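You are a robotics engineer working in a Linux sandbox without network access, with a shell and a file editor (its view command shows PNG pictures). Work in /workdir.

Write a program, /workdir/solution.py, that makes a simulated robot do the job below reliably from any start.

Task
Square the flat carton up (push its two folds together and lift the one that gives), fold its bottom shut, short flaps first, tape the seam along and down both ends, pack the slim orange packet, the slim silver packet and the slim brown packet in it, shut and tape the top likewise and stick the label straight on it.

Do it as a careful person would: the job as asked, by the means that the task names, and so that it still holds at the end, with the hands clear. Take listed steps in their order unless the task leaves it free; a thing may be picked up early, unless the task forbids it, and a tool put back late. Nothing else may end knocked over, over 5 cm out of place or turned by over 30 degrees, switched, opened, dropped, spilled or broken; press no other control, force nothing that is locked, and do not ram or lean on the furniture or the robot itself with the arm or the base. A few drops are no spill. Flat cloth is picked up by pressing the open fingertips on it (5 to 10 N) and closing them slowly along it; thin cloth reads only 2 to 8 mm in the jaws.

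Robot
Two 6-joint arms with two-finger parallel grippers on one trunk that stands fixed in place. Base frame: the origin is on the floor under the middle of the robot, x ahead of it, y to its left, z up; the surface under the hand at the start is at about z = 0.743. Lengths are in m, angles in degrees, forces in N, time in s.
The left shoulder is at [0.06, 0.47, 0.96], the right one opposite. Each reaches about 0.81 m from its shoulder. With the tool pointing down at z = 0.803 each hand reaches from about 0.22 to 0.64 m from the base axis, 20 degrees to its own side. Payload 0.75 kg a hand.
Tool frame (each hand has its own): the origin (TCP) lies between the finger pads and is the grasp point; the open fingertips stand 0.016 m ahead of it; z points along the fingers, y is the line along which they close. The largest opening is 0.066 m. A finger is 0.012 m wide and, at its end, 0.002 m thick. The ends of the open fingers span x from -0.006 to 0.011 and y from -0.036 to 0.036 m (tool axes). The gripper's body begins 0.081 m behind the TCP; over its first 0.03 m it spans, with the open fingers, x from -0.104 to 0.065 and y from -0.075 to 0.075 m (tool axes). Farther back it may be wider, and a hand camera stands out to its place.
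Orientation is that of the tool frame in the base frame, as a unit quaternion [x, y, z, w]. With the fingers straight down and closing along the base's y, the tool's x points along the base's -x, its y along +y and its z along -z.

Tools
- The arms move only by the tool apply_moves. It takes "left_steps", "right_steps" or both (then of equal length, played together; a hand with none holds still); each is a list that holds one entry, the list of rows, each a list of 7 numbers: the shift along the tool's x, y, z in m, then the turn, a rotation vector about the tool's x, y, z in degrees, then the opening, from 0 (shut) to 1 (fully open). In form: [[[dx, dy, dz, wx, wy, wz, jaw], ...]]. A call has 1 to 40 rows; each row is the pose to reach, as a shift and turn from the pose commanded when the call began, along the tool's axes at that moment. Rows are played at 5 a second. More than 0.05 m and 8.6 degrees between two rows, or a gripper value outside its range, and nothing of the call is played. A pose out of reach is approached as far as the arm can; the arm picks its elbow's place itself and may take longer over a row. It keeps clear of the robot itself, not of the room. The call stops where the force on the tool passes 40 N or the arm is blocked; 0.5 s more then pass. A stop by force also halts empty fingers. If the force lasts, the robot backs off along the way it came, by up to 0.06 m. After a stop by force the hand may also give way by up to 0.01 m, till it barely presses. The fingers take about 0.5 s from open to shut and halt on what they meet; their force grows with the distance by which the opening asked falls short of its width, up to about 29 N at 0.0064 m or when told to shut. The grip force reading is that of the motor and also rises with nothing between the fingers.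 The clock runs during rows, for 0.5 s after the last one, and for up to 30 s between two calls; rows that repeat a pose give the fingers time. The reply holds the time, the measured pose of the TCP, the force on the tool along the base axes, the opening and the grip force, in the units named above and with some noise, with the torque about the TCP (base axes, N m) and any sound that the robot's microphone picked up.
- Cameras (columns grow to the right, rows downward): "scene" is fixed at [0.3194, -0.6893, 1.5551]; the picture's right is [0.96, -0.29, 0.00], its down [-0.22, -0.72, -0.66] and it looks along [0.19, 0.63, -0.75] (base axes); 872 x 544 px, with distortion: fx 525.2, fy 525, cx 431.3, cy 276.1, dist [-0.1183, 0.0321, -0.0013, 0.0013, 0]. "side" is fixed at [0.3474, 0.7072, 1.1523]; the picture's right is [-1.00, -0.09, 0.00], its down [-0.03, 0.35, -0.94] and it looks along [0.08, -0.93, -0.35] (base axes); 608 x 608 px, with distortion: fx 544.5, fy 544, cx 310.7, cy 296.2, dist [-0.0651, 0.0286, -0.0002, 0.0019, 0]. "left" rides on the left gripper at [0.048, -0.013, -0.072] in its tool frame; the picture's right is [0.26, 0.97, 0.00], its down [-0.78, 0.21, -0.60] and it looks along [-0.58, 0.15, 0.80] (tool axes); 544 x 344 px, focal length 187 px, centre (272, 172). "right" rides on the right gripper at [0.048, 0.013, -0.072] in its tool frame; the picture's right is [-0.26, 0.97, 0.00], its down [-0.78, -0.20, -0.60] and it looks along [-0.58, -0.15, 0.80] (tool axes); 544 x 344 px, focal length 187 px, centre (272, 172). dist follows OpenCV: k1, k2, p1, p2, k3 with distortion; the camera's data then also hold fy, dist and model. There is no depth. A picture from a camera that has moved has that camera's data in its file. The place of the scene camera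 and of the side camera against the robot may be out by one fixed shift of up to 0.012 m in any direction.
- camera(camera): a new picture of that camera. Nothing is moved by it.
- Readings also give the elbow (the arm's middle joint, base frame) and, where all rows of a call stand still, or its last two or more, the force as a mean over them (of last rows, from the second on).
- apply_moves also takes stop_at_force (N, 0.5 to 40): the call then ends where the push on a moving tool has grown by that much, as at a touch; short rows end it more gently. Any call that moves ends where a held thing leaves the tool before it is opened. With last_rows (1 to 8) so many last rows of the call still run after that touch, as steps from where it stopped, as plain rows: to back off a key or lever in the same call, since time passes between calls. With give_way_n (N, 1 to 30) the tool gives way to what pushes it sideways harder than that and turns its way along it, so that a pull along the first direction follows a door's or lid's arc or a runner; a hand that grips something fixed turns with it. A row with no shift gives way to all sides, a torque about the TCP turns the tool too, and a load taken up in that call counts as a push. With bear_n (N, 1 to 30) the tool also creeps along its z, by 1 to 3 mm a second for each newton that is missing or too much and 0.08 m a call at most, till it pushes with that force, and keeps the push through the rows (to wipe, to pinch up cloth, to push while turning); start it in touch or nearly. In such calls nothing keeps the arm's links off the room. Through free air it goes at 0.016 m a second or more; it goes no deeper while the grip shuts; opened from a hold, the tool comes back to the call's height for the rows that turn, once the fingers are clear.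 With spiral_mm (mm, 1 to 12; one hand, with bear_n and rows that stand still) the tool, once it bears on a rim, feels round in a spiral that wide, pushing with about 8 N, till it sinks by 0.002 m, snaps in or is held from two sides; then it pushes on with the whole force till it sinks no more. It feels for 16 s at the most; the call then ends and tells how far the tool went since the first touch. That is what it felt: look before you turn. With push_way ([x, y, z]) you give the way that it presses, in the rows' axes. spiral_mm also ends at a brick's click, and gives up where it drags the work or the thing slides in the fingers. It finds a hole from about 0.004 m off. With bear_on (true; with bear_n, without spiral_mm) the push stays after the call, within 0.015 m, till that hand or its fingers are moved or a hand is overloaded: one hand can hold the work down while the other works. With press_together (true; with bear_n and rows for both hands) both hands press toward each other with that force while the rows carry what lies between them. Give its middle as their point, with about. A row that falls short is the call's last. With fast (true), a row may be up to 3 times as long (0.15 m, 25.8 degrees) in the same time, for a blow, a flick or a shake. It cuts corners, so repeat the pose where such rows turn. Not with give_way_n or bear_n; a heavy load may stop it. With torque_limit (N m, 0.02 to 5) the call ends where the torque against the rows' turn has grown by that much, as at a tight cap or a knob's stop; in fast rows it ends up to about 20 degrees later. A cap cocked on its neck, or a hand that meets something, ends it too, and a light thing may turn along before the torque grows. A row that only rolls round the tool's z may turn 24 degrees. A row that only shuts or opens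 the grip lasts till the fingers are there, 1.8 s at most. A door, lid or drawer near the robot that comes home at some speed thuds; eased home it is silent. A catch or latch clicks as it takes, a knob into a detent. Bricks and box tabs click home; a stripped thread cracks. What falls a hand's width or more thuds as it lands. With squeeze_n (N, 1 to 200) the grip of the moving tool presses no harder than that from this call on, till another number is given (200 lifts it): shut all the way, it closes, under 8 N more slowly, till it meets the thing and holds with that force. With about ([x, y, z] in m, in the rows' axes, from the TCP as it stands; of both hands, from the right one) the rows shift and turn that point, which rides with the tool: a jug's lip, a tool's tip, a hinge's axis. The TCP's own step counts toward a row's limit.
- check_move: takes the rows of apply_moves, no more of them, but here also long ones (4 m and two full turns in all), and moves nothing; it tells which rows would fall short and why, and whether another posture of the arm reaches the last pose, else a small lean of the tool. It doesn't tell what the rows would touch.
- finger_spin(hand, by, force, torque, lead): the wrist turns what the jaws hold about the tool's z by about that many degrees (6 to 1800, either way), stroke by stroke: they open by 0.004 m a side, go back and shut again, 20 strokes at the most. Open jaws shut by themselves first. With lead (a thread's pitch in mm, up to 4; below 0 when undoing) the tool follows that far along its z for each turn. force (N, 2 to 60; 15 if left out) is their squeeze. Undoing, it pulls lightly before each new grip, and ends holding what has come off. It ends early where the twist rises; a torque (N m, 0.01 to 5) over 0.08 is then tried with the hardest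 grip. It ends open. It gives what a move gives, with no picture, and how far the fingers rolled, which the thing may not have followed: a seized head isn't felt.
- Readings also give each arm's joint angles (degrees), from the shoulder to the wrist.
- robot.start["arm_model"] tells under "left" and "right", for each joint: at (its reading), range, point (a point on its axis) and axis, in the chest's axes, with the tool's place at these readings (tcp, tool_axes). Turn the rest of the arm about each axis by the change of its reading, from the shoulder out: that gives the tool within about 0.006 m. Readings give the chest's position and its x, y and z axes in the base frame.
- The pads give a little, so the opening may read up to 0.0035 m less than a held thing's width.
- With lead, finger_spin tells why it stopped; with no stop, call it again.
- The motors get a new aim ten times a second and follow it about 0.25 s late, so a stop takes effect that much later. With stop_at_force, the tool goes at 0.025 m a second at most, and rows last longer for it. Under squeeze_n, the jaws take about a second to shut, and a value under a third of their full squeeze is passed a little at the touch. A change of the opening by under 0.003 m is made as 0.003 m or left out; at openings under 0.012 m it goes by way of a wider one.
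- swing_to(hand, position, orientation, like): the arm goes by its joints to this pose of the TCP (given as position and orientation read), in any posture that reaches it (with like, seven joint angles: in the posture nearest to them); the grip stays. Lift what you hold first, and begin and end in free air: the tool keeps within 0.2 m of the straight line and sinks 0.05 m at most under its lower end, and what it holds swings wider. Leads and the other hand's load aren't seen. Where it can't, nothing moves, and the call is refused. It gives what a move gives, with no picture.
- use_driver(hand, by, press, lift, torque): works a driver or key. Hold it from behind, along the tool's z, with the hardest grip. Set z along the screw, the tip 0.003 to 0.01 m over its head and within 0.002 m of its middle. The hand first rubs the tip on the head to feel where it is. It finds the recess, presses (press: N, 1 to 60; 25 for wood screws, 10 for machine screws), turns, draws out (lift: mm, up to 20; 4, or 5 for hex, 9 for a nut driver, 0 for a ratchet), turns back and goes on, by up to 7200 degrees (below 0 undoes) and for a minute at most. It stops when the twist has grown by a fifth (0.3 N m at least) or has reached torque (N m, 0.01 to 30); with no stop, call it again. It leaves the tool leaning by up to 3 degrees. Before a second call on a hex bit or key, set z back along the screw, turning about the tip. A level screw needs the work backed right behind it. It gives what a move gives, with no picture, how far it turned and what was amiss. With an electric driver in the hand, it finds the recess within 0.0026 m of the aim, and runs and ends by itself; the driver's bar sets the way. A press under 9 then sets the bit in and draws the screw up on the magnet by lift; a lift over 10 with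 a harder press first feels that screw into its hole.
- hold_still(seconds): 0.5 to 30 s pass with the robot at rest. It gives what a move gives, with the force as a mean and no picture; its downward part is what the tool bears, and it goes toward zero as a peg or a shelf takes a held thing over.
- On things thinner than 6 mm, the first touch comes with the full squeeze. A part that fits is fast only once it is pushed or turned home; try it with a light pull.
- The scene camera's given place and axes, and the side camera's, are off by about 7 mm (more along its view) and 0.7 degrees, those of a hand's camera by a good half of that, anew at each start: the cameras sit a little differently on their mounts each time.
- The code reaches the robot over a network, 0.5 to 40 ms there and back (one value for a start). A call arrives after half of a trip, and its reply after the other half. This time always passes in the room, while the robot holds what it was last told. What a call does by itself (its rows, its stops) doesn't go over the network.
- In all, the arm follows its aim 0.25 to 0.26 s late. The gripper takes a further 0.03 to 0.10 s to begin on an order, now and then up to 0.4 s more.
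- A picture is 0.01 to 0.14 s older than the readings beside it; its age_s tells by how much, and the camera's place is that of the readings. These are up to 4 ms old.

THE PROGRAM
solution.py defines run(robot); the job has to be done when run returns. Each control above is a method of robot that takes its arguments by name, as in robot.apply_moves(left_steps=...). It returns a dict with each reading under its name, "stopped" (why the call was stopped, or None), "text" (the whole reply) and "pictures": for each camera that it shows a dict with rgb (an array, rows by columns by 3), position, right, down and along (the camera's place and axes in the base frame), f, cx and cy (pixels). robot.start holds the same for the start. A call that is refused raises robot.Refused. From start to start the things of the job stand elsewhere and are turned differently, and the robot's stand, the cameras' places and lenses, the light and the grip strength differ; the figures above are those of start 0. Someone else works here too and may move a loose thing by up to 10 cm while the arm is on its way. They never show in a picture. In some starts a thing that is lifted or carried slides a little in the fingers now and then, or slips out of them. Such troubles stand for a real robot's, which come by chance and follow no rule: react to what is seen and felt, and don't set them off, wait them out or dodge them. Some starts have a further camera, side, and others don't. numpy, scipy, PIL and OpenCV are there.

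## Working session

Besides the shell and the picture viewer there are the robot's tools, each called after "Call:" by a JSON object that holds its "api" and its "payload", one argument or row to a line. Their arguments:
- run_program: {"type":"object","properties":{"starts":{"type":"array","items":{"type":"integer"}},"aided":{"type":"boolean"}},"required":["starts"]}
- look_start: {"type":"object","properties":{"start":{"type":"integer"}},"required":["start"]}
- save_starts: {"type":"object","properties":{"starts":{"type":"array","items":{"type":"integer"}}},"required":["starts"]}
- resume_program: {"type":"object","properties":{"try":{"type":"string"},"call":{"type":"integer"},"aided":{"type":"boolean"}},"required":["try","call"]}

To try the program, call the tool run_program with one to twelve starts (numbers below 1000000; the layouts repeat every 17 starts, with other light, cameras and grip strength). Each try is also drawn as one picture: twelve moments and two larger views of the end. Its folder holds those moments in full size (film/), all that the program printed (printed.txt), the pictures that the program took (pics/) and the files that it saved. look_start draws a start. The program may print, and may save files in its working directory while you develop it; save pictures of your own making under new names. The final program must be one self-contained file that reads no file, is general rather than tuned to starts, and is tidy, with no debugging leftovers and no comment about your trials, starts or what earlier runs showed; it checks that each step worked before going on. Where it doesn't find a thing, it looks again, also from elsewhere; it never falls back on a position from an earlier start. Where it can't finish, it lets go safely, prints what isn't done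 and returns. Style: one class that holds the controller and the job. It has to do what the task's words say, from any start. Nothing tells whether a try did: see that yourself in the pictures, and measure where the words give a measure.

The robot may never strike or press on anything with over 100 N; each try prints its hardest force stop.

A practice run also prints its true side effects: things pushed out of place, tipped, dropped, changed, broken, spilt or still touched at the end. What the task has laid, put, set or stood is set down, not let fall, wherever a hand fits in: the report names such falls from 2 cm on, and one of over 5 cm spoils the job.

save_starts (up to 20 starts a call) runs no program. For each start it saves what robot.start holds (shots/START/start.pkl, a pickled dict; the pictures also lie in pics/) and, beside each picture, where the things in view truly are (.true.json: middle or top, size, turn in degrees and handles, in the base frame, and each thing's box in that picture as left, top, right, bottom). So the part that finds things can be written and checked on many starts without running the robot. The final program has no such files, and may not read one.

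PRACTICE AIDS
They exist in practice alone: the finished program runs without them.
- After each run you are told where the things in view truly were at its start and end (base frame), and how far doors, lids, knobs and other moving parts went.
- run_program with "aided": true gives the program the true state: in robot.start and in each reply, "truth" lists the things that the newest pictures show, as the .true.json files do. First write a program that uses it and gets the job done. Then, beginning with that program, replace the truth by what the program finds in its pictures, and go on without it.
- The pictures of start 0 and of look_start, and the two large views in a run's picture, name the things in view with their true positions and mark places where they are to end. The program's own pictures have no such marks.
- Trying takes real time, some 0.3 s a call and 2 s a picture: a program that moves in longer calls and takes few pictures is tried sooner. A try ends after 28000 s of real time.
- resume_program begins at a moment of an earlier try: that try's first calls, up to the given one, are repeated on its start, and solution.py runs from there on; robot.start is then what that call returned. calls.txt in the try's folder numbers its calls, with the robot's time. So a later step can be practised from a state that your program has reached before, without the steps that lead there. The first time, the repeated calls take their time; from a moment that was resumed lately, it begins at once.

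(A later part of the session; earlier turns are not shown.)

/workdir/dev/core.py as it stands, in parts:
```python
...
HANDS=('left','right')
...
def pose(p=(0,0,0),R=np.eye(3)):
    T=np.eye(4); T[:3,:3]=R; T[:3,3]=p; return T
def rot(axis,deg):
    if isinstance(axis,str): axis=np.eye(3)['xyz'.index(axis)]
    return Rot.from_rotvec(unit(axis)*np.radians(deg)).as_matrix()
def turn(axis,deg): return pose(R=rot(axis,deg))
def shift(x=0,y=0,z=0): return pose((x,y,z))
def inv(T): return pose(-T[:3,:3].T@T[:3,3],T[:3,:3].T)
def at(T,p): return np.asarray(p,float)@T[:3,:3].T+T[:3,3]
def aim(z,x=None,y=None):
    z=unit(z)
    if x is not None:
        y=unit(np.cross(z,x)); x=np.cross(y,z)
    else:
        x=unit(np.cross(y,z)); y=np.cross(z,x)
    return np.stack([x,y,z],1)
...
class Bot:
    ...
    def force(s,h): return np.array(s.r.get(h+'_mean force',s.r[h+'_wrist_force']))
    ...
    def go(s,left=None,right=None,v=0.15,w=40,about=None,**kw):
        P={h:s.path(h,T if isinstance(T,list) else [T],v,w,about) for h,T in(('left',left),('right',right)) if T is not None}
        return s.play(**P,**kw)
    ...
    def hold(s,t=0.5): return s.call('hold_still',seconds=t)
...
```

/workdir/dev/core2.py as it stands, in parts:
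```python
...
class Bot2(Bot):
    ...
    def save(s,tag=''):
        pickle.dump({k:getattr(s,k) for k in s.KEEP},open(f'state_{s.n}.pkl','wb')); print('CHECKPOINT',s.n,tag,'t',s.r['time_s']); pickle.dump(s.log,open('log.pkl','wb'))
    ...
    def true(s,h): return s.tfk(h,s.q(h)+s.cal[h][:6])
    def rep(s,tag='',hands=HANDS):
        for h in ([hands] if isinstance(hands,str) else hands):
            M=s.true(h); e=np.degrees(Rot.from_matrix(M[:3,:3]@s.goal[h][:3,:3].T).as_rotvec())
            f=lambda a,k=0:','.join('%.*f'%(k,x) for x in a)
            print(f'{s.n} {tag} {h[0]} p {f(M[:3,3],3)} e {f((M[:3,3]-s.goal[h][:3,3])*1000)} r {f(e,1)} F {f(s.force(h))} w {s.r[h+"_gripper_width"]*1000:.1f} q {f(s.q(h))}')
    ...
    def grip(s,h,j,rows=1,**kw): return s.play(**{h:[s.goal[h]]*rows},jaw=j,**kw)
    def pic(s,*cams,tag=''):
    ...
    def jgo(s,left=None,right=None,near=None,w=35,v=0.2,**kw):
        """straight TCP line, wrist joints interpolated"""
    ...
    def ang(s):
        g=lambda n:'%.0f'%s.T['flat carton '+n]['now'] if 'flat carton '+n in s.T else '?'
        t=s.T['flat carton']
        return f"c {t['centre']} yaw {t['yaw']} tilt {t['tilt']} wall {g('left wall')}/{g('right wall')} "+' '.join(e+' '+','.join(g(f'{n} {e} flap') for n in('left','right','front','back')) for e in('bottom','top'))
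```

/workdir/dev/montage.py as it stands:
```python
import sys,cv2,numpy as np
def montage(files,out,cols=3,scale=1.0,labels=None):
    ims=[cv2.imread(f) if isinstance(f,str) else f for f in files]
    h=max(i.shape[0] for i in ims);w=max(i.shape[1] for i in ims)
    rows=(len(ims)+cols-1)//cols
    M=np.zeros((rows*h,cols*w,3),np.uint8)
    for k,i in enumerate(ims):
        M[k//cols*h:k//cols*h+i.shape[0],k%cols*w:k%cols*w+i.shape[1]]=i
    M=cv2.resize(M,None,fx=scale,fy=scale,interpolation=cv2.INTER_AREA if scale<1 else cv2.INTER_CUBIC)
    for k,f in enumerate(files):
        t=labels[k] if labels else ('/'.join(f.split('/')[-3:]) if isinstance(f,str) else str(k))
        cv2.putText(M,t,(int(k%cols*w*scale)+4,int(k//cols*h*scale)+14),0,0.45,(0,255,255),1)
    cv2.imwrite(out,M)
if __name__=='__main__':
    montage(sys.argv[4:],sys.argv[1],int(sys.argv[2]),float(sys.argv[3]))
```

```bash
cd /workdir; for r in 010 017 018 019 020 021; do echo "=== $r"; cat runs/${r}_start10/exp_used.py; done; cat dev/dry.py dev/last.sh dev/mc.py
```

```text
=== 010
from core2 import *
from fit_cam import flat_truth
def run(robot):
    b=Bot2(robot,state=('008_start10',17)); T=b.T
    def frame():
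        F=flat_truth(T); F[2,3]=0.745; b.m.update(F=F); return F[:3,3],F[:3,0],F[:3,1]
    c,u,v=frame()
    def tip(a,z,lean,y=0):
        d=-Z*np.cos(np.radians(lean))-u*np.sin(np.radians(lean))
        return pose(c+u*a+Z*z,aim(d,x=-v))@shift(-0.003,-y,-0.016)
    ang=lambda:180-T['flat carton back wall']['now']
    def rep(): print(b.n,'zl %.1f zr %.1f'%((at(b.true('left'),[0.003,0,0.016])[2]-c[2])*1000,(at(b.true('right'),[0.003,-0.033,0.016])[2]-c[2])*1000),b.force('left').round(),b.force('right').round(),'ang',ang(),'tilt',T['flat carton']['tilt'])
    for z0 in(0.0095,0.011,0.008):
        b.go(left=tip(-0.124,0.001,-35),right=tip(0.297,z0,18,-0.033),v=0.04); rep()
        for k in range(1,5):
            b.go(left=tip(-0.122+k*0.005,0.001+k*0.002,-35),right=tip(0.291-k*0.007,z0+k*0.001,18,-0.033),v=0.04); rep()
            if ang()>6: break
        for j in range(1,5):
            if ang()>6: break
            b.go(left=tip(-0.122+k*0.005+j*0.003,0.009,-35),right=tip(0.291-k*0.007-j*0.003,z0+0.004+j*0.004,18,-0.033),v=0.04); rep()
        if ang()>6: break
        b.go(left=tip(-0.122,0.002,-35),right=tip(0.29,0.01,18,-0.033),v=0.06)
        b.go(left=tip(-0.13,0.002,-35),right=tip(0.31,0.01,18,-0.033),v=0.06); c,u,v=frame()
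    b.pic('side','right'); b.save()
    if ang()<6 and not hasattr(robot,'dry'): return
    def arc(a,push): return tip(0.12+0.17*np.cos(np.radians(a))-push,0.003+0.17*np.sin(np.radians(a))-push*0.1,18+max(0,a-20)*0.35,-0.033)
    for a0,a1 in((ang(),45),(45,60),(60,81),(81,96)):
        if a0>a1-3: continue
        b.go(left=tip(-0.116,0.001,-35),right=[arc(a,0.012) for a in np.arange(a0+3,a1+1,3)],v=0.06); rep()
    b.pic('scene','side','left'); b.save()
    for a in(90,80,70,60,50): b.go(right=arc(a,0.003),v=0.06); rep()
    b.hold(5); b.pic('scene'); b.carton(); b.save()
=== 017
from core2 import *
def run(robot):
    b=Bot2(robot,state=('011_start10',45)); T=b.T
    def frame():
        t=T['flat carton']; F=pose([*t['centre'][:2],0.745],rot('z',t['yaw'])); b.m['F']=F; return F[:3,3],F[:3,0],F[:3,1]
    def tip(a,z,lean,y=0):
        d=-Z*np.cos(np.radians(lean))-u*np.sin(np.radians(lean))
        return pose(c+u*a+Z*z,aim(d,x=-v))@shift(-0.003,-y,-0.016)
    ang=lambda:round(180-T['flat carton back wall']['now'],1)
    def rep(t=''): print(b.n,t,b.force('right').round(),'ang',ang(),'tilt',T['flat carton']['tilt'],T['flat carton']['centre'],T['flat carton']['yaw'])
    def hook(a,lean): s,k=np.sin(np.radians(a)),np.cos(np.radians(a)); return tip(0.12+0.16*k+0.001*s,0.003+0.16*s,lean,-0.033)
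    def top(a,press): s,k=np.sin(np.radians(a)),np.cos(np.radians(a)); return tip(0.061+0.17*k,0.006+0.17*s-press,10,0.033)
    for target,wait in((100,20),(135,0.5),(155,0.5),(168,0.5)):
        c,u,v=frame(); a0=min(ang(),95)
        b.go(left=[tip(-0.14,0.05,-35),tip(-0.122,0.001,-35)],right=[shift(*u*0.02+Z*0.03)@hook(a0,25),shift(*u*0.02)@hook(a0,25)],v=0.1)
        b.go(right=[hook(a,25) for a in np.linspace(a0,100,8)]+[top(100,0.008)],v=0.06); rep('pressed')
        b.go(left=[tip(-0.17,0.06,-35),tip(-0.3,0.16,-35)]); rep('left gone')
        for a1 in np.arange(100,target+1,17)[1:].tolist()+[target]:
            b.go(right=[top(a,0.008) for a in(a1-8,a1)],v=0.06); rep(a1)
        b.hold(wait); b.pic('scene')
        b.go(right=[top(a,0.006) for a in np.linspace(target,90,8)],v=0.06); rep('back')
        b.go(right=shift(*u*0.08+Z*0.04)@b.goal['right'],v=0.05); b.hold(2); rep('released'); b.save()
        if ang()>100: break
=== 018
from core2 import *
def run(robot):
    b=Bot2(robot,state=('017_start10',65)); T=b.T
    t=T['flat carton']; C=pose([*t['centre'][:2],0.745+0.088],rot('z',t['yaw']))@shift(0.006)
    def hands(C,out,up,tilt):
        return {h:C@pose([sg*(0.123+out),0,up],aim([-sg*np.cos(np.radians(tilt)),0,-np.sin(np.radians(tilt))],x=[0,0,-1]))@shift(-0.003,0,-0.016) for h,sg in(('left',-1),('right',1))}
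    b.go(right=shift(0,-0.05,0.05)@b.goal['right'])
    b.jgo(**hands(C,0.07,0.12,30),jaw=1,near={'left':[30,46,102,116,74,-150],'right':[8,42,115,97,87,-150]}); b.rep()
    b.go(**hands(C,0.02,0.02,12)); b.go(**hands(C,0,0.02,12),v=0.05); b.rep(); print(b.ang())
    b.push={'left':C[:3,0]*6,'right':-C[:3,0]*6}; b.play(**{h:[x]*3 for h,x in b.goal.items()}); b.rep(); b.pic('scene'); print(b.ang())
    C1=shift(z=0.09)@C
    b.go(**hands(C1,0,0.02,0),v=0.1); b.rep(); print(b.ang())
    C2=pose([0.43,-0.08,C1[2,3]],rot('z',-90)@rot('x',-90))
    b.go(**hands(C2,0,0.02,0),v=0.1,w=30); b.rep(); b.pic('scene'); print(b.ang())
    C2[2,3]=0.745+0.137
    b.go(**hands(C2,0,0.02,0),v=0.04); b.rep(); print(b.ang())
    b.push={h:np.zeros(3) for h in HANDS}; b.play(**{h:[x]*3 for h,x in b.goal.items()})
    b.go(**hands(C2,0.05,0.02,0),v=0.08); b.pic('side','scene'); print(b.ang()); b.m['C']=C2; b.save()
    for k,t in T.items():
        if 'carton' in k: print(t)
=== 019
from core2 import *
S=lambda a:np.sin(np.radians(a)); K=lambda a:np.cos(np.radians(a))
def run(robot):
    b=Bot2(robot,state=('018_start10',79)); T=b.T
    B=pose([0.431,-0.08,0.932],rot('z',-90))
    def short(a,lean,r=0.06,off=0.003):
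        return {h:B@pose([sg*(0.122-r*S(a)+off*K(a)),0,-0.004+r*K(a)+off*S(a)],aim([-sg*S(lean),0,-K(lean)],x=[0,-1,0]))@shift(-0.003,0,-0.016) for h,sg in(('left',-1),('right',1))}
    b.jgo(**short(0,55,off=0.03),jaw=0); b.rep()
    for a0,a1 in((0,30),(30,60),(60,90),(90,120),(120,140)):
        P=[short(a,np.interp(a,[0,60,135],[55,40,15])) for a in np.arange(a0,a1+1,10)]
        b.go(**{h:[p[h] for p in P] for h in HANDS},v=0.08); print(a1,b.force('left'),b.force('right'),b.ang())
    b.pic('scene')
    b.go(**short(90,30),v=0.08); b.go(**short(30,40,r=0.12),v=0.08); b.hold(1); b.pic('scene'); print(b.ang()); b.save()
    pin=lambda a,z=0:B@turn('z',a)@pose([0.03,-0.0865,0.075+z],aim([-S(20),0,-K(20)],x=[1,0,0]))
    b.go(left=shift(0,0.15,0.03)@b.goal['left'])
    b.jgo(right=pin(0,0.06),jaw=0.8); b.go(right=pin(0)); b.grip('right',0,squeeze_n=12); b.rep('','right')
    b.go(right=[pin(a,0.002) for a in range(0,66,5)]); b.rep('','right'); print(b.ang())
    b.grip('right',0.8); b.go(right=pin(65,0.06)); b.pic('side','scene'); print(b.ang()); b.save()
=== 020
from core2 import *
S=lambda a:np.sin(np.radians(a)); K=lambda a:np.cos(np.radians(a))
def run(robot):
    b=Bot2(robot,state=('019_start10',99)); T=b.T
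    B=pose([0.433,-0.0875,0.932],rot('z',-26)); b.m['B']=B
    def tip(h,p,roll,lean,y=0):
        sg=1 if h=='left' else -1
        return B@pose(p,rot('x',-sg*roll)@aim([S(lean),0,-K(lean)],x=[-1,0,0]))@shift(-0.003,-y,-0.016)
    def long(a,r=0.045,off=0.003):
        return {h:tip(h,[-0.04,sg*(0.087-r*S(a)+off*K(a)),r*K(a)+off*S(a)],np.interp(a,[0,90],ro),le) for h,sg,ro,le in(('left',1,[40,15],35),('right',-1,[50,45],0))}
    def fold(a0,a1,**k):
        P=[long(a,**k) for a in np.linspace(a0,a1,4)]
        b.go(**{h:[p[h] for p in P] for h in HANDS},v=0.08); print(a1,b.force('left'),b.force('right'),b.ang())
    b.jgo(**long(0,r=0.12,off=0.05),jaw=0,squeeze_n=200); b.go(**long(0,off=0.02)); b.rep()
    for a in(0,30,60): fold(a,a+30)
    fold(90,100); b.pic('scene'); fold(100,15); b.hold(1); print(b.ang())
    fold(15,60); fold(60,98)
    b.go(left=tip('left',[-0.04,0.04,-0.003],12,35,0.03),jaw=0.9,v=0.02); b.rep(); print(b.ang())
    b.push['left']=-Z*10
    b.go(left=tip('left',[-0.04,0.04,0.003],0,35,0.03),w=15); b.rep(); print(b.ang())
    b.go(right=shift(0,-0.1,0.05)@b.goal['right']); print(b.ang()); b.pic('scene','side','left'); b.save()
    G=pose([0.498,-0.405,0.745],rot('z',2))
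    hold=pose([-0.058,-0.018,0.023],aim([S(8),0,-K(8)],x=[-1,0,0]))
    b.jgo(right=shift(z=0.15)@G@hold,jaw=0.7); b.jgo(right=G@hold,v=0.1); b.rep('','right'); b.grip('right',0)
    b.jgo(right=shift(z=0.25)@G@hold,v=0.1); b.rep('','right')
    hold=hold@turn('y',-32); b.m['hold']=hold
    def gun(x,z,pitch): return B@pose([x,0,z],aim([0,-1,0],x=[K(pitch),0,-S(pitch)]))@shift(-0.1415,0.0505,-0.029)@hold
    b.push['right']=Z*3
    b.jgo(right=shift(0,-0.1,0)@gun(0.17,0.03,85)); b.go(right=gun(0.16,-0.045,85)); b.rep('','right')
    b.pic('scene','side','left'); print(T.get('red tape gun'),at(b.true('right')@inv(hold),[0,0,0.029])); print(b.ang()); b.save()
=== 021
from core2 import *
S=lambda a:np.sin(np.radians(a)); K=lambda a:np.cos(np.radians(a))
def run(robot):
    b=Bot2(robot,state=('019_start10',90)); T=b.T
    B=pose([0.427,-0.08,0.932],rot('z',-90))
    def short(a,lean,r=0.04,off=0.003):
        return {h:B@pose([sg*(0.122-r*S(a)+off*K(a)),0.018,-0.004+r*K(a)+off*S(a)],rot('x',13)@aim([-sg*S(lean),0,-K(lean)],x=[0,-1,0]))@shift(-0.003,0,-0.016) for h,sg in(('left',-1),('right',1))}
    def fold(a0,a1,f=4):
        P=[short(a,np.interp(a,[0,60,150],[55,35,5])) for a in np.linspace(a0,a1,3)]
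        b.push={h:B[:3,:3]@np.array([-sg*K(a1),0,-S(a1)])*f for h,sg in(('left',-1),('right',1))}
        b.go(**{h:[p[h] for p in P] for h in HANDS},v=0.08); print(a1,b.force('left'),b.force('right'),b.ang())
    fold(55,90,2)
    for a in(90,110,130,150): fold(a,min(a+20,160))
    b.pic('scene')
    fold(160,50,0); b.hold(2); print(b.ang()); b.save()
    fold(50,110); fold(110,150); b.hold(25); print(b.ang()); fold(150,50,0); b.hold(10); print(b.ang()); b.pic('scene'); b.save()
"""kinematic dry run of dev/exp.py: dry.py START [state.pkl]"""
import sys,os,json,glob; sys.path.insert(0,'/workdir/dev')
from core import *
class Fake:
    class Refused(Exception): pass
    dry=True
    def __init__(s,start,state=None):
        s.start=pickle.load(open(f'/workdir/shots/{start%17}/start.pkl','rb')); T={}
        for f in glob.glob(f'/workdir/shots/{start%17}/pics/*.true.json'):
            for t in json.load(open(f))['things']: T[t['name']]=t
        s.q={h:np.delete(s.start[h+'_joint angles'],2) for h in HANDS}; s.cmd={h:fk(h,s.q[h]) for h in HANDS}; s.jaw={h:1 for h in HANDS}; s.t=0
        if state:
            d=pickle.load(open(state,'rb')); T=d['T']; s.cmd=dict(d['cmd']); s.q={h:ik(h,s.cmd[h],d['qg'][h]) for h in HANDS}
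        s.T=list(T.values()); s.pics=s.start['pictures']; s.start.update(s.reply()); s.start['pictures']=s.pics
    def reply(s):
        r=dict(stopped=None,text='time_s',time_s=round(s.t,1),truth=s.T,pictures={})
        for h in HANDS:
            r[h+'_position']=s.cmd[h][:3,3].tolist(); r[h+'_orientation']=Rot.from_matrix(s.cmd[h][:3,:3]).as_quat().tolist(); r[h+'_joint angles']=np.insert(s.q[h],2,0).tolist()
            r[h+'_wrist_force']=[0,0,0]; r[h+'_ft_torque']=[0,0,0]; r[h+'_gripper_width']=s.jaw[h]*0.066; r[h+'_gripper_force']=0
        return r
    def apply_moves(s,**kw):
        for h in HANDS:
            if h+'_steps' not in kw: continue
            A=P=s.cmd[h]; rows=kw[h+'_steps'][0]; assert len(rows)<=40
            for r in rows:
                T=A@pose(r[:3],Rot.from_rotvec(r[3:6],degrees=True).as_matrix()); d,a=gap(P,T); P=T
                if (d>0.05 or a>8.6) and not kw.get('fast'): raise s.Refused(f'row too long {d} {a}')
                q=ik(h,T,s.q[h])
                if q is None: raise s.Refused('cmd out of reach')
                if q[4]*s.q[h][4]<0: raise s.Refused('crosses q5=0')
                s.q[h]=q; s.jaw[h]=r[6]
            s.cmd[h]=P
        s.t+=0.5+0.2*len(rows); return s.reply()
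    def swing_to(s,hand,position,orientation,like):
        s.cmd[hand]=pose(position,Rot.from_quat(orientation).as_matrix()); s.q[hand]=ik(hand,s.cmd[hand],np.delete(like,2)); s.t+=2; return s.reply()
    def hold_still(s,seconds): s.t+=seconds; return s.reply()
    def camera(s,camera): return dict(text='taken',stopped=None,pictures={camera:s.pics[camera]},truth=s.T)
if __name__=='__main__':
    src=open('/workdir/dev/exp.py').read()
    m=re.search(r"state=\('(\w+)',(\d+)\)",src)
    start=int(m.group(1).split('start')[1]) if m else int(re.search(r'Bot2\(robot,(\d+)',src).group(1))
    os.system('rm -rf /tmp/dry; mkdir -p /tmp/dry'); os.chdir('/tmp/dry')
    out=sys.stdout; sys.stdout=open('out.txt','w',buffering=1)
    g={}; exec(compile(src,'/workdir/dev/exp.py','exec'),g); f=Fake(start,m and f'/workdir/runs/{m.group(1)}/state_{m.group(2)}.pkl'); g['run'](f); print('dry ok',round(f.t),file=out)
ls -d /workdir/runs/* | tail -${1:-1} | head -1
"""mc.py cols scale x0 y0 x1 y1 files -> v/m.png"""
import sys,cv2; sys.path.insert(0,'/workdir/dev')
from montage import montage
a=sys.argv; x0,y0,x1,y1=map(int,a[3:7])
montage([(255*(cv2.imread(f)[y0:y1,x0:x1]/255.)**0.75).astype('uint8') for f in a[7:]],'/workdir/v/m.png',int(a[1]),float(a[2]),[f.split('/')[-1] for f in a[7:]])
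```

```bash
cd /workdir; cat runs/019_start10/out.txt | cut -c1-220; echo ====; cat runs/020_start10/out.txt | cut -c1-220; echo ===; cat runs/021_start10/out.txt | cut -c1-220; ls runs/021_start10
```

```text
80  l p 0.433,0.083,0.997 e -1,-2,0 r -0.6,-0.1,-0.4 F -0,0,-1 w 0.0 q 32,19,93,61,51,-2
80  r p 0.434,-0.244,0.997 e 0,1,-1 r 0.2,-0.0,0.4 F -1,0,-1 w 0.0 q 7,12,104,65,72,-14
30 [-2.6  7.3  0.9] [-3.1 -6.5  1.2] c [0.344, -0.08, 0.881] yaw -90.0 tilt 90 wall 90/90 bottom 20,20,1,0 top 0,0,1,0
60 [-2.6  6.3  2.1] [-3.2 -5.5  2.2] c [0.342, -0.08, 0.881] yaw -90.0 tilt 90 wall 90/90 bottom 49,52,1,0 top 0,0,1,-1
90 [-1.9  4.4  2.7] [-1.9 -4.8  3.3] c [0.34, -0.08, 0.881] yaw -90.0 tilt 90 wall 90/90 bottom 81,86,1,0 top 0,0,1,-2
120 [-1.6  3.5  2.1] [-3.3 -3.1  3.4] c [0.337, -0.08, 0.881] yaw -90.0 tilt 90 wall 90/90 bottom 112,116,1,0 top 0,0,1,-2
140 [ 4.3 -5.8 10.4] [-2.2  0.4 13.9] c [0.337, -0.08, 0.881] yaw -90.0 tilt 90 wall 90/90 bottom 122,125,1,2 top 0,0,1,-2
c [0.34, -0.08, 0.881] yaw -90.0 tilt 90 wall 90/90 bottom 63,64,1,1 top 0,0,1,0
CHECKPOINT 90  t 139.8
94  r p 0.344,-0.108,1.003 e -1,2,-4 r -0.3,0.1,0.5 F 0,-0,1 w 2.7 q 43,12,88,20,70,-46
95  r p 0.421,-0.172,1.007 e -0,-1,-2 r -0.6,0.2,0.1 F -5,-2,-2 w 2.7 q 30,32,55,21,107,-117
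c [0.394, -0.161, 0.884] yaw -26.0 tilt 91 wall 88/88 bottom 63,64,0,1 top 0,0,1,0
c [0.392, -0.164, 0.881] yaw -26.0 tilt 90 wall 88/88 bottom 62,64,0,1 top 0,0,1,0
CHECKPOINT 99  t 155.5
====
101  l p 0.442,0.038,0.989 e 0,0,1 r -0.5,-0.2,-0.5 F 1,-1,1 w 0.0 q 42,19,93,47,27,-5
101  r p 0.348,-0.178,0.987 e 0,0,-0 r -0.4,0.2,0.5 F 1,-0,2 w 0.0 q 31,-8,128,63,31,17
30 [-0.1 11.2  1.9] [ -6.9 -10.5   1.3] c [0.409, -0.159, 0.881] yaw -29.0 tilt 90 wall 90/90 bottom 62,64,5,5 top 0,0,0,1
60 [ 1.1 23.2 13.7] [-11.1 -22.5   5.1] c [0.432, -0.158, 0.881] yaw -28.0 tilt 90 wall 90/90 bottom 63,64,5,5 top 0,0,-3,2
   >> 104 stopped in row 2 (left hand): the arm was blocked; the commanded pose is now the measured one
90 [ 0.7  1.1 -0.6] [ 0.  -1.2 -0.7] c [0.434, -0.157, 0.881] yaw -28.0 tilt 90 wall 90/90 bottom 63,64,3,5 top 0,0,-2,2
   >> 105 stopped in row 7 (left hand): the arm was blocked; the commanded pose is now the measured one
100 [ 1.8 -2.1  0.9] [-1.4 -0.7 -0.2] c [0.445, -0.151, 0.881] yaw -30.0 tilt 90 wall 90/90 bottom 63,64,2,5 top 0,0,-1,1
   >> 107 stopped in row 9 (left hand): the arm was blocked; the commanded pose is now the measured one
15 [-1.1  1.6 -0.3] [-3.2 -2.   0.8] c [0.438, -0.175, 0.881] yaw -24.0 tilt 90 wall 89/89 bottom 63,64,2,1 top -0,0,-1,1
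c [0.438, -0.175, 0.881] yaw -24.0 tilt 90 wall 89/89 bottom 63,64,2,1 top -0,0,-1,1
   >> 109 stopped in row 7 (left hand): the arm was blocked; the commanded pose is now the measured one
60 [ 2.4 -1.   0.6] [-0.8 -0.8  0.2] c [0.437, -0.147, 0.881] yaw -29.0 tilt 88 wall 90/90 bottom 63,64,3,5 top -0,0,2,1
   >> 110 stopped in row 8 (left hand): the arm was blocked; the commanded pose is now the measured one
98 [ 2.1 -2.5  0.2] [-0.3  0.1 -0.6] c [0.442, -0.146, 0.881] yaw -29.0 tilt 89 wall 90/90 bottom 63,64,2,5 top -0,0,0,1
   >> 111 stopped in row 19 (left hand): the arm was blocked; the commanded pose is now the measured one
111  l p 0.506,0.049,1.007 e -0,-5,13 r -1.1,-1.1,-0.6 F -0,1,-0 w 59.5 q 46,25,76,-12,35,45
111  r p 0.386,-0.137,0.942 e -1,3,1 r 0.1,-0.3,0.6 F -2,-1,4 w 0.0 q 36,6,118,55,26,27
c [0.445, -0.152, 0.88] yaw -34.0 tilt 82 wall 90/90 bottom 63,64,1,5 top -0,0,0,1
   >> 112 stopped in row 6 (left hand): the arm was blocked; the commanded pose is now the measured one
112  l p 0.519,0.059,0.993 e -4,-1,-18 r 1.7,1.5,-1.0 F 3,-3,3 w 59.5 q 48,29,71,-23,43,51
112  r p 0.389,-0.144,0.941 e -1,3,2 r 0.0,-0.4,0.6 F 0,-2,2 w 0.0 q 35,6,118,54,26,27
c [0.445, -0.165, 0.877] yaw -35.0 tilt 88 wall 90/90 bottom 63,64,1,4 top -1,1,17,1
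c [0.442, -0.175, 0.881] yaw -33.0 tilt 90 wall 89/89 bottom 62,64,1,1 top -1,1,3,0
CHECKPOINT 116  t 183.7
118  r p 0.444,-0.422,0.773 e 4,3,5 r 0.6,-0.5,-0.0 F 0,-0,0 w 46.6 q 5,25,116,4,33,9
120  r p 0.437,-0.422,1.016 e -4,3,-2 r 0.5,0.7,-0.0 F -0,0,-7 w 21.8 q 5,2,97,5,77,8
122  r p 0.590,-0.156,1.101 e -3,2,13 r 0.4,-1.2,0.4 F 1,-0,-2 w 21.8 q 19,29,55,40,61,129
{'name': 'red tape gun', 'centre': [0.612, -0.165, 1.042], 'size': [0.307, 0.125, 0.058], 'yaw': -14.0, 'tilt': 91, 'foot_top_z': [0.883, 1.201], 'handles': [[0.588, -0.156, 1.134]]} [ 0.6096 -0.1714  1.0452]
c [0.405, -0.151, 0.881] yaw -34.0 tilt 90 wall 88/88 bottom 62,64,1,1 top -1,1,3,0
CHECKPOINT 125  t 198.3
===
90 [-3.3  5.   2.8] [-4.  -2.3  3.2] c [0.34, -0.08, 0.881] yaw -90.0 tilt 90 wall 90/90 bottom 92,94,1,1 top 0,0,2,0
110 [-1.9  2.8  3.3] [-2.4 -0.8  3.1] c [0.341, -0.08, 0.881] yaw -90.0 tilt 90 wall 90/90 bottom 115,116,1,1 top 0,0,1,1
130 [-3.   2.   3.3] [-3.   0.1  3.5] c [0.341, -0.08, 0.881] yaw -90.0 tilt 90 wall 90/90 bottom 132,135,1,1 top 0,0,1,1
150 [-3.   0.9  2.7] [-2.1  0.9  3.5] c [0.341, -0.08, 0.881] yaw -90.0 tilt 90 wall 90/90 bottom 149,150,1,1 top 0,0,1,1
160 [  5.6 -13.    3.4] [ 2.7 10.2  2.1] c [0.339, -0.08, 0.881] yaw -89.0 tilt 90 wall 89/89 bottom 148,150,1,1 top 0,0,2,-0
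50 [ 2.9 -4.  -0.6] [2.8 1.9 0.2] c [0.339, -0.08, 0.881] yaw -89.0 tilt 90 wall 89/89 bottom 82,82,1,1 top 0,0,2,0
c [0.339, -0.08, 0.881] yaw -89.0 tilt 90 wall 89/89 bottom 82,82,1,1 top 0,0,2,0
CHECKPOINT 98  t 151.1
110 [-2.7  3.4  1.8] [-2.1 -0.5  2.7] c [0.339, -0.08, 0.881] yaw -89.0 tilt 90 wall 88/88 bottom 120,118,1,1 top 0,0,1,1
150 [-2.2  0.5  2.7] [-2.7  1.7  4. ] c [0.339, -0.08, 0.881] yaw -89.0 tilt 90 wall 88/88 bottom 150,150,1,1 top 0,0,1,1
c [0.339, -0.079, 0.881] yaw -89.0 tilt 90 wall 88/88 bottom 150,150,1,1 top 0,0,1,1
50 [ 3.3 -3.7  0.3] [ 3.1  2.6 -0.3] c [0.339, -0.079, 0.881] yaw -89.0 tilt 90 wall 88/88 bottom 91,92,1,1 top 0,0,1,1
c [0.339, -0.079, 0.881] yaw -89.0 tilt 90 wall 88/88 bottom 91,92,1,1 top 0,0,1,1
CHECKPOINT 104  t 191.7
calls.txt
exp_used.py
film
film.png
log.pkl
out.txt
p096_scene_.json
p096_scene_.png
p104_scene_.json
p104_scene_.png
pics
printed.txt
solution.py
state_104.pkl
state_98.pkl
```

View /workdir/start0/pics/000_scene.png

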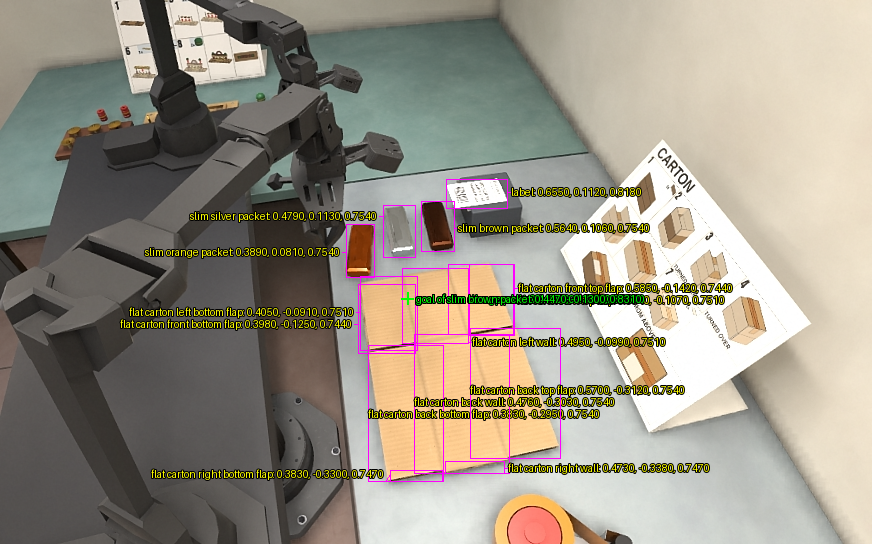

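```bash
cd /workdir/dev; cat > exp.py <<'EOF'
from core2 import *
S=lambda a:np.sin(np.radians(a)); K=lambda a:np.cos(np.radians(a))
def run(robot):
    b=Bot2(robot,state=('021_start10',98)); T=b.T
    B=pose([0.426,-0.08,0.932],rot('z',-89))
    b.push={h:np.zeros(3) for h in HANDS}
    pin=lambda a,z=0:B@turn('z',a)@pose([0.03,-0.0865,0.075+z],aim([-S(20),0,-K(20)],x=[1,0,0]))
    b.go(left=shift(0,0.02,0.08)@b.goal['left'],right=shift(0,-0.02,0.1)@b.goal['right'])
    b.go(left=shift(0,0.15,0.0)@b.goal['left'])
    b.jgo(right=pin(0,0.06),jaw=0.8); b.go(right=pin(0)); b.grip('right',0,squeeze_n=12); b.rep('','right')
    b.go(right=[pin(a,0.002) for a in range(0,66,5)]); b.rep('','right'); print(b.ang())
    b.grip('right',0.8); b.go(right=pin(65,0.06)); print(b.ang()); b.save()
    t=T['flat carton']; B=pose([*t['centre'][:2],0.932],rot('z',t['yaw']))@shift(0,0.0865)
    if robot.__class__.__name__=='Fake': B=pose([0.433,-0.0875,0.932],rot('z',-26))
    b.m['B']=B
    def tip(h,p,roll,lean,y=0):
        sg=1 if h=='left' else -1
        return B@pose(p,rot('x',-sg*roll)@aim([S(lean),0,-K(lean)],x=[-1,0,0]))@shift(-0.003,-y,-0.016)
    def long(a,r=0.045,off=0.003):
        return {h:tip(h,[-0.04,sg*(0.087-r*S(a)+off*K(a)),r*K(a)+off*S(a)],np.interp(a,[0,90],ro),le) for h,sg,ro,le in(('left',1,[40,15],35),('right',-1,[50,45],0))}
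    def fold(a0,a1,**k):
        P=[long(a,**k) for a in np.linspace(a0,a1,4)]
        b.go(**{h:[p[h] for p in P] for h in HANDS},v=0.08); print(a1,b.force('left'),b.force('right'),b.ang())
    b.jgo(**long(0,r=0.12,off=0.05),jaw=0,squeeze_n=200); b.go(**long(0,off=0.02)); b.rep()
    for a in(0,30,60): fold(a,a+30)
    fold(90,100); b.pic('scene'); fold(100,15); b.hold(1); print(b.ang())
    fold(15,60); fold(60,98); b.hold(28); print(b.ang()); fold(98,30); b.hold(1); print(b.ang()); b.pic('scene'); b.save()
    fold(30,60); fold(60,98)
    b.go(left=tip('left',[-0.04,0.04,-0.003],12,35,0.03),jaw=0.9,v=0.02); b.rep(); print(b.ang())
    b.push['left']=-Z*6
    b.go(left=tip('left',[-0.04,0.04,0.003],0,35,0.03),w=15); b.rep(); print(b.ang())
    b.go(right=shift(0,-0.1,0.05)@b.goal['right']); print(b.ang()); b.pic('scene','side','left'); b.save()
EOF
python dry.py
```

```text
dry ok 69
```

Call:
{"api": "resume_program", "payload": {
  "try": "runs/021_start10",
  "call": 98,
  "aided": true
}}

```text
start 10: the program ran to its end; ended at 180 s after 14 calls; force stops 0; side effects: parcel is still touched; parcel front bottom is still touched; parcel back bottom is still touched; picture: runs/022_start10/film.png
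truly, at the start (base frame, m): flat carton middle [0.413, 0.0, 0.746], turned -82.0 degrees; slim orange packet middle [0.299, 0.311, 0.756], turned 91.0 degrees; flat carton inside top [0.369, -0.006, 0.833], turned -82.0 degrees; slim silver packet middle [0.405, 0.243, 0.756], turned -92.0 degrees; slim brown packet middle [0.491, 0.248, 0.756], turned -85.0 degrees; label middle [0.588, 0.278, 0.82], turned -69.0 degrees; flat carton left bottom flap middle [0.319, 0.022, 0.753], turned to 0.0 degrees (shut 90.0, open 0.0); flat carton front bottom flap middle [0.32, -0.013, 0.746], turned to 0.0 degrees (shut 90.0, open 0.0); flat carton left wall middle [0.408, 0.035, 0.753], turned to 2.0 degrees (shut 90.0, open 0.0); flat carton back bottom flap middle [0.344, -0.181, 0.756], turned to 0.0 degrees (shut 90.0, open 0.0); flat carton back wall middle [0.437, -0.168, 0.756], turned to 178.0 degrees (shut 90.0, open 0.0); flat carton left top flap middle [0.497, 0.047, 0.753], turned to 0.0 degrees (shut 90.0, open 0.0); flat carton front top flap middle [0.506, 0.013, 0.746], turned to 0.0 degrees (shut 90.0, open 0.0); flat carton right bottom flap middle [0.352, -0.215, 0.749], turned to -0.0 degrees (shut 90.0, open 0.0); flat carton right wall middle [0.441, -0.203, 0.749], turned to 2.0 degrees (shut 90.0, open 0.0); flat carton back top flap middle [0.529, -0.155, 0.756], turned to 0.0 degrees (shut 90.0, open 0.0)
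truly, at the end (base frame, m): flat carton middle [0.43, -0.15, 0.881], turned -28.0 degrees; slim orange packet middle [0.299, 0.311, 0.756], turned 91.0 degrees; flat carton inside top [0.472, -0.074, 0.926], turned -28.0 degrees; slim silver packet middle [0.405, 0.243, 0.756], turned -92.0 degrees; slim brown packet middle [0.491, 0.248, 0.756], turned -85.0 degrees; label middle [0.588, 0.278, 0.82], turned -69.0 degrees; flat carton back bottom flap middle [0.508, -0.009, 0.973], turned to 17.8 degrees (shut 90.0, open 0.0); flat carton front bottom flap middle [0.431, -0.149, 0.975], turned to 1.2 degrees (shut 90.0, open 0.0); flat carton left bottom flap middle [0.402, -0.036, 0.934], turned to 81.8 degrees (shut 90.0, open 0.0); flat carton back wall middle [0.514, 0.002, 0.881], turned to 90.5 degrees (shut 90.0, open 0.0); flat carton left wall middle [0.365, -0.016, 0.881], turned to 89.5 degrees (shut 90.0, open 0.0); flat carton right bottom flap middle [0.542, -0.111, 0.933], turned to 83.2 degrees (shut 90.0, open 0.0); flat carton front top flap middle [0.429, -0.152, 0.787], turned to -3.3 degrees (shut 90.0, open 0.0); flat carton left top flap middle [0.365, -0.016, 0.791], turned to 0.0 degrees (shut 90.0, open 0.0); flat carton back top flap middle [0.513, 0.001, 0.787], turned to 2.7 degrees (shut 90.0, open 0.0); flat carton right wall middle [0.579, -0.132, 0.881], turned to 89.5 degrees (shut 90.0, open 0.0)
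truly, parts that move: flat carton left bottom flap turns from 90 (shut) to 0 (open) degrees: 0 at the start, 0 to 149.3 on the way, 81.8 at the end; flat carton front bottom flap turns from 90 (shut) to 0 (open) degrees: 0 at the start, -0.2 to 14.7 on the way, 1.2 at the end; flat carton left wall turns from 90 (shut) to 0 (open) degrees: 2 at the start, 2 to 89.8 on the way, 89.5 at the end; flat carton back bottom flap turns from 90 (shut) to 0 (open) degrees: 0 at the start, 0 to 19 on the way, 17.8 at the end; flat carton back wall turns from 90 (shut) to 0 (open) degrees: 178 at the start, 90.2 to 178 on the way, 90.5 at the end; flat carton left top flap turns from 90 (shut) to 0 (open) degrees: 0 at the start, 0 to 0 on the way, 0 at the end; flat carton front top flap turns from 90 (shut) to 0 (open) degrees: 0 at the start, -3.3 to 1.8 on the way, -3.3 at the end; flat carton right bottom flap turns from 90 (shut) to 0 (open) degrees: -0 at the start, -0 to 150.2 on the way, 83.2 at the end
                            ^^^^^^^^^^^^^^^^^^^^^^^^^^^^^
RuntimeError: stopped
```

```bash
cd /workdir; cat runs/022_start10/out.txt | cut -c1-220; ls runs/022_start10/*.png
```

```text
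103  r p 0.340,-0.110,1.003 e -0,1,-4 r -0.2,0.1,0.3 F 0,0,1 w 2.7 q 43,11,89,20,70,-47
104  r p 0.417,-0.172,1.007 e -1,-1,-2 r -0.7,0.1,0.0 F -4,-3,-1 w 2.7 q 30,32,56,21,106,-118
c [0.389, -0.162, 0.885] yaw -25.0 tilt 91 wall 88/88 bottom 82,82,-0,1 top 0,0,2,0
c [0.388, -0.165, 0.881] yaw -25.0 tilt 90 wall 88/88 bottom 82,82,-0,1 top 0,0,2,0
CHECKPOINT 106  t 168.3
108  l p 0.432,0.039,0.988 e 0,-0,0 r -0.2,-0.1,-0.4 F 0,-1,2 w 0.0 q 44,17,96,46,25,-3
108  r p 0.341,-0.178,0.986 e 0,1,-1 r -0.4,0.1,0.6 F 0,-0,2 w 0.0 q 32,-9,129,64,31,16
30 [-0.6 11.6  2.4] [-5.9 -9.   0.2] c [0.402, -0.161, 0.881] yaw -27.0 tilt 90 wall 89/89 bottom 82,82,10,11 top 0,0,0,1
60 [ 1.6 17.   8.5] [-10.1 -16.3   4.3] c [0.414, -0.153, 0.881] yaw -29.0 tilt 90 wall 90/90 bottom 82,83,15,19 top 0,0,-2,5
   >> 111 stopped in row 4 (left hand): the arm was blocked; the commanded pose is now the measured one
Traceback (most recent call last):
  File "/workdir/dev/core2.py", line 45, in play
    ok=Bot.play(s,**P,**kw)
  File "/workdir/dev/core.py", line 96, in play
    if r['stopped'] and 'stop_at_force' not in kw: s.pic('scene'); raise RuntimeError('stopped')
                                                                   ^^^^^^^^^^^^^^^^^^^^^^^^^^^^^
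RuntimeError: stopped

runs/022_start10/film.png
runs/022_start10/p112_scene_.png
```

```bash
cd /workdir/dev; sed -i "s/'021_start10',98/'021_start10',104/" exp.py; python dry.py
```

```text
dry ok 69
```

Call:
{"api": "resume_program", "payload": {
  "try": "runs/021_start10",
  "call": 104,
  "aided": true
}}

```text
start 10: the program ran to its end; ended at 268 s after 31 calls; force stops 0; side effects: parcel left bottom is still touched; parcel front bottom is still touched; picture: runs/023_start10/film.png
truly, at the start (base frame, m): flat carton middle [0.413, 0.0, 0.746], turned -82.0 degrees; slim orange packet middle [0.299, 0.311, 0.756], turned 91.0 degrees; flat carton inside top [0.369, -0.006, 0.833], turned -82.0 degrees; slim silver packet middle [0.405, 0.243, 0.756], turned -92.0 degrees; slim brown packet middle [0.491, 0.248, 0.756], turned -85.0 degrees; label middle [0.588, 0.278, 0.82], turned -69.0 degrees; flat carton left bottom flap middle [0.319, 0.022, 0.753], turned to 0.0 degrees (shut 90.0, open 0.0); flat carton front bottom flap middle [0.32, -0.013, 0.746], turned to 0.0 degrees (shut 90.0, open 0.0); flat carton left wall middle [0.408, 0.035, 0.753], turned to 2.0 degrees (shut 90.0, open 0.0); flat carton back bottom flap middle [0.344, -0.181, 0.756], turned to 0.0 degrees (shut 90.0, open 0.0); flat carton back wall middle [0.437, -0.168, 0.756], turned to 178.0 degrees (shut 90.0, open 0.0); flat carton left top flap middle [0.497, 0.047, 0.753], turned to 0.0 degrees (shut 90.0, open 0.0); flat carton front top flap middle [0.506, 0.013, 0.746], turned to 0.0 degrees (shut 90.0, open 0.0); flat carton right bottom flap middle [0.352, -0.215, 0.749], turned to -0.0 degrees (shut 90.0, open 0.0); flat carton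 right wall middle [0.441, -0.203, 0.749], turned to 2.0 degrees (shut 90.0, open 0.0); flat carton back top flap middle [0.529, -0.155, 0.756], turned to 0.0 degrees (shut 90.0, open 0.0)
truly, at the end (base frame, m): flat carton middle [0.405, -0.125, 0.881], turned -32.0 degrees; slim orange packet middle [0.299, 0.311, 0.756], turned 91.0 degrees; flat carton inside top [0.446, -0.059, 0.94], turned -32.0 degrees; slim silver packet middle [0.405, 0.243, 0.756], turned -92.0 degrees; slim brown packet middle [0.491, 0.248, 0.756], turned -85.0 degrees; label middle [0.588, 0.278, 0.82], turned -69.0 degrees; flat carton left bottom flap middle [0.382, -0.02, 0.94], turned to 91.2 degrees (shut 90.0, open 0.0); flat carton front bottom flap middle [0.393, -0.143, 0.972], turned to -7.5 degrees (shut 90.0, open 0.0); flat carton left wall middle [0.35, 0.011, 0.895], turned to 87.7 degrees (shut 90.0, open 0.0); flat carton back bottom flap middle [0.479, -0.019, 0.987], turned to 42.0 degrees (shut 90.0, open 0.0); flat carton right bottom flap middle [0.517, -0.101, 0.942], turned to 91.5 degrees (shut 90.0, open 0.0); flat carton back wall middle [0.502, 0.017, 0.91], turned to 92.3 degrees (shut 90.0, open 0.0); flat carton left top flap middle [0.359, 0.023, 0.806], turned to 0.0 degrees (shut 90.0, open 0.0); flat carton front top flap middle [0.413, -0.115, 0.788], turned to -4.3 degrees (shut 90.0, open 0.0); flat carton right wall middle [0.557, -0.119, 0.897], turned to 87.7 degrees (shut 90.0, open 0.0); flat carton back top flap middle [0.511, 0.029, 0.818], turned to 0.7 degrees (shut 90.0, open 0.0)
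truly, parts that move: flat carton left bottom flap turns from 90 (shut) to 0 (open) degrees: 0 at the start, 0 to 149.5 on the way, 91.2 at the end; flat carton front bottom flap turns from 90 (shut) to 0 (open) degrees: 0 at the start, -9.9 to 10.9 on the way, -7.5 at the end; flat carton left wall turns from 90 (shut) to 0 (open) degrees: 2 at the start, 2 to 89.4 on the way, 87.7 at the end; flat carton back bottom flap turns from 90 (shut) to 0 (open) degrees: 0 at the start, 0 to 90 on the way, 42 at the end; flat carton back wall turns from 90 (shut) to 0 (open) degrees: 178 at the start, 90.6 to 178 on the way, 92.3 at the end; flat carton left top flap turns from 90 (shut) to 0 (open) degrees: 0 at the start, 0 to 0 on the way, 0 at the end; flat carton front top flap turns from 90 (shut) to 0 (open) degrees: 0 at the start, -4.8 to 4.2 on the way, -4.3 at the end; flat carton right bottom flap turns from 90 (shut) to 0 (open) degrees: -0 at the start, -0 to 150.3 on the way, 91.5 at the end
```

```bash
cd /workdir; cat $(sh dev/last.sh)/out.txt | cut -c1-200; ls $(sh dev/last.sh)/*.png
```

```text
109  r p 0.338,-0.110,1.002 e -2,1,-5 r -0.4,0.5,0.6 F 0,-0,1 w 2.7 q 43,11,89,20,70,-48
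110  r p 0.417,-0.172,1.007 e -1,-1,-2 r -0.7,0.1,-0.1 F -5,-2,-3 w 2.7 q 30,32,56,21,106,-118
c [0.388, -0.161, 0.885] yaw -25.0 tilt 91 wall 88/88 bottom 91,92,-0,1 top 0,0,1,1
c [0.386, -0.165, 0.881] yaw -25.0 tilt 90 wall 88/88 bottom 91,92,-0,1 top 0,0,2,1
CHECKPOINT 112  t 208.8
114  l p 0.430,0.039,0.989 e 0,0,1 r -0.0,-0.3,-0.2 F 1,-0,2 w 0.0 q 44,17,96,45,25,-2
114  r p 0.338,-0.179,0.985 e -0,0,-2 r -0.2,0.1,0.3 F 1,0,1 w 0.0 q 32,-9,130,64,31,15
30 [-0.9 11.   2.8] [-6.4 -9.6  0.9] c [0.396, -0.16, 0.881] yaw -27.0 tilt 90 wall 88/88 bottom 91,92,11,11 top 0,0,0,1
60 [2.9 9.3 4.9] [ -6.5 -12.1   2.4] c [0.408, -0.146, 0.881] yaw -27.0 tilt 90 wall 88/88 bottom 91,92,10,52 top 0,0,-1,7
90 [-0.5  4.4  3.3] [-3.2 -5.5  1.1] c [0.414, -0.132, 0.881] yaw -27.0 tilt 90 wall 88/88 bottom 91,92,2,87 top 0,0,-1,4
100 [ 0.6 -1.4  4.3] [ 1.1 -2.1  5. ] c [0.416, -0.128, 0.881] yaw -27.0 tilt 90 wall 88/88 bottom 91,92,2,90 top 0,0,-2,5
15 [ 1.8 -4.1  0.6] [2.1 2.  0.5] c [0.412, -0.108, 0.881] yaw -33.0 tilt 90 wall 89/89 bottom 91,92,1,54 top 0,0,-1,2
c [0.412, -0.108, 0.881] yaw -33.0 tilt 90 wall 89/89 bottom 91,92,1,54 top 0,0,-1,2
60 [-2.9  3.8 -0.7] [-1.7 -2.9 -0.8] c [0.412, -0.105, 0.881] yaw -34.0 tilt 90 wall 89/89 bottom 91,92,1,46 top 0,0,-1,2
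98 [-2.3  5.4  5.1] [ 0.9 -1.   1.8] c [0.411, -0.107, 0.881] yaw -34.0 tilt 90 wall 89/89 bottom 91,92,0,46 top 0,0,0,1
c [0.411, -0.107, 0.881] yaw -34.0 tilt 89 wall 89/89 bottom 91,92,0,46 top 0,0,0,1
30 [ 3.7 -3.5  0.9] [ 2.3  2.  -0.6] c [0.411, -0.105, 0.881] yaw -34.0 tilt 90 wall 89/89 bottom 91,92,0,45 top 0,0,0,1
c [0.411, -0.105, 0.881] yaw -34.0 tilt 90 wall 89/89 bottom 91,92,0,45 top 0,0,0,1
CHECKPOINT 127  t 259.9
60 [-2.9  4.  -0.7] [-1.9 -1.6  0.1] c [0.411, -0.104, 0.881] yaw -34.0 tilt 90 wall 89/89 bottom 91,92,0,45 top 0,0,0,1
98 [-2.4  4.8  5.9] [0.4 0.6 1.9] c [0.41, -0.106, 0.881] yaw -34.0 tilt 89 wall 88/88 bottom 91,92,0,46 top 0,0,0,1
130  l p 0.391,-0.051,0.954 e 5,3,4 r -0.2,0.0,-0.0 F -3,6,2 w 59.2 q 62,32,71,-20,42,52
130  r p 0.366,-0.118,0.938 e -0,1,-2 r -0.4,0.1,0.2 F 1,0,1 w 0.0 q 39,6,118,57,24,26
c [0.41, -0.12, 0.881] yaw -32.0 tilt 89 wall 88/88 bottom 93,92,-8,43 top 0,0,4,1
131  l p 0.383,-0.061,0.960 e -1,-3,10 r -1.9,0.5,0.0 F -1,2,13 w 59.5 q 66,37,61,-28,54,53
131  r p 0.366,-0.119,0.938 e -0,0,-2 r -0.5,0.1,0.2 F -1,-2,1 w 0.0 q 39,6,118,57,24,26
c [0.409, -0.121, 0.88] yaw -32.0 tilt 82 wall 88/88 bottom 91,92,-10,42 top 0,0,-5,1
c [0.405, -0.125, 0.881] yaw -32.0 tilt 80 wall 88/88 bottom 91,92,-8,42 top 0,0,-4,1
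CHECKPOINT 135  t 267.7
/workdir/runs/023_start10/film.png
/workdir/runs/023_start10/p119_scene_.png
/workdir/runs/023_start10/p127_scene_.png
/workdir/runs/023_start10/p133_scene_.png
/workdir/runs/023_start10/p134_side_.png
/workdir/runs/023_start10/p135_left_.png
```

```bash
cd /workdir/dev
cat > exp.py <<'EOF'
from core2 import *
S=lambda a:np.sin(np.radians(a)); K=lambda a:np.cos(np.radians(a))
def run(robot):
    b=Bot2(robot,state=('023_start10',112)); T=b.T
    def box():
        t=T['flat carton']; b.m['B']=pose([*t['centre'][:2],0.932],rot('z',t['yaw']))@shift(0,0.0865); return b.m['B']
    B=box()
    def tip(h,p,roll,lean,y=0):
        sg=1 if h=='left' else -1
        return B@pose(p,rot('x',-sg*roll)@aim([S(lean),0,-K(lean)],x=[-1,0,0]))@shift(-0.003,-y,-0.016)
    def long(h,a,r=0.068,off=0.003):
        sg,ro,le=(1,[40,15],35) if h=='left' else (-1,[50,45],0)
        return tip(h,[-0.04,sg*(0.087-r*S(a)+off*K(a)),r*K(a)+off*S(a)],np.interp(a,[0,90],ro),le)
    def fold(h,a0,a1):
        b.go(**{h:[long(h,a,np.interp(a,[30,90],[.068,.045])) for a in np.linspace(a0,a1,4)]},v=0.08); print(h,a1,b.force('left'),b.force('right'),b.ang())
    b.jgo(**{h:long(h,0,r=0.12,off=0.05) for h in HANDS},jaw=0,squeeze_n=200); b.go(left=long('left',0,off=0.02),right=[long('right',0,-0.008,0.02),long('right',0,-0.008,0.002)]); b.rep()
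    for a in(0,30,60): fold('left',a,a+30)
    b.push['left']=-Z*8
    b.go(left=tip('left',[-0.04,0.05,0.003],30,35,0),v=0.02); b.rep(); print(b.ang())
    B0=B; B=box()
    b.go(right=[long('right',0,-0.008,0.02),long('right',0,off=0.02)])
    for a in(0,30,60): fold('right',a,a+30)
    fold('right',90,96); b.pic('scene')
    B=B0
    b.go(left=tip('left',[-0.04,0.05,0.003],12,35,0.033),jaw=1,v=0.02); b.rep(); print(b.ang())
    b.push['left']=-Z*10
    b.go(left=tip('left',[-0.04,0.05,0.003],0,35,0.033),w=15); b.rep(); print(b.ang())
    b.go(right=shift(0,-0.1,0.05)@b.goal['right']); print(b.ang()); b.pic('scene','side','left'); box(); b.save()
    G=pose([0.498,-0.405,0.745],rot('z',2))
    hold=pose([-0.058,-0.018,0.023],aim([S(8),0,-K(8)],x=[-1,0,0]))
    b.jgo(right=shift(z=0.15)@G@hold,jaw=0.7); b.jgo(right=G@hold,v=0.1); b.rep('','right'); b.grip('right',0)
    b.jgo(right=shift(z=0.25)@G@hold,v=0.1); b.rep('','right')
    hold=hold@turn('y',-32); b.m['hold']=hold; B=box()
    def gun(x,z,pitch): return B@pose([x,0,z],aim([0,-1,0],x=[K(pitch),0,-S(pitch)]))@shift(-0.1415,0.0505,-0.029)@hold
    b.push['right']=Z*1
    b.jgo(right=shift(0,-0.1,0)@gun(0.17,0.03,85)); b.go(right=gun(0.16,-0.045,85)); b.rep('','right')
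    b.pic('scene','side','left'); print(T.get('red tape gun'),at(b.true('right')@inv(hold),[0,0,0.029])); print(b.ang()); b.save()
EOF
python dry.py
```

```text
dry ok 39
```

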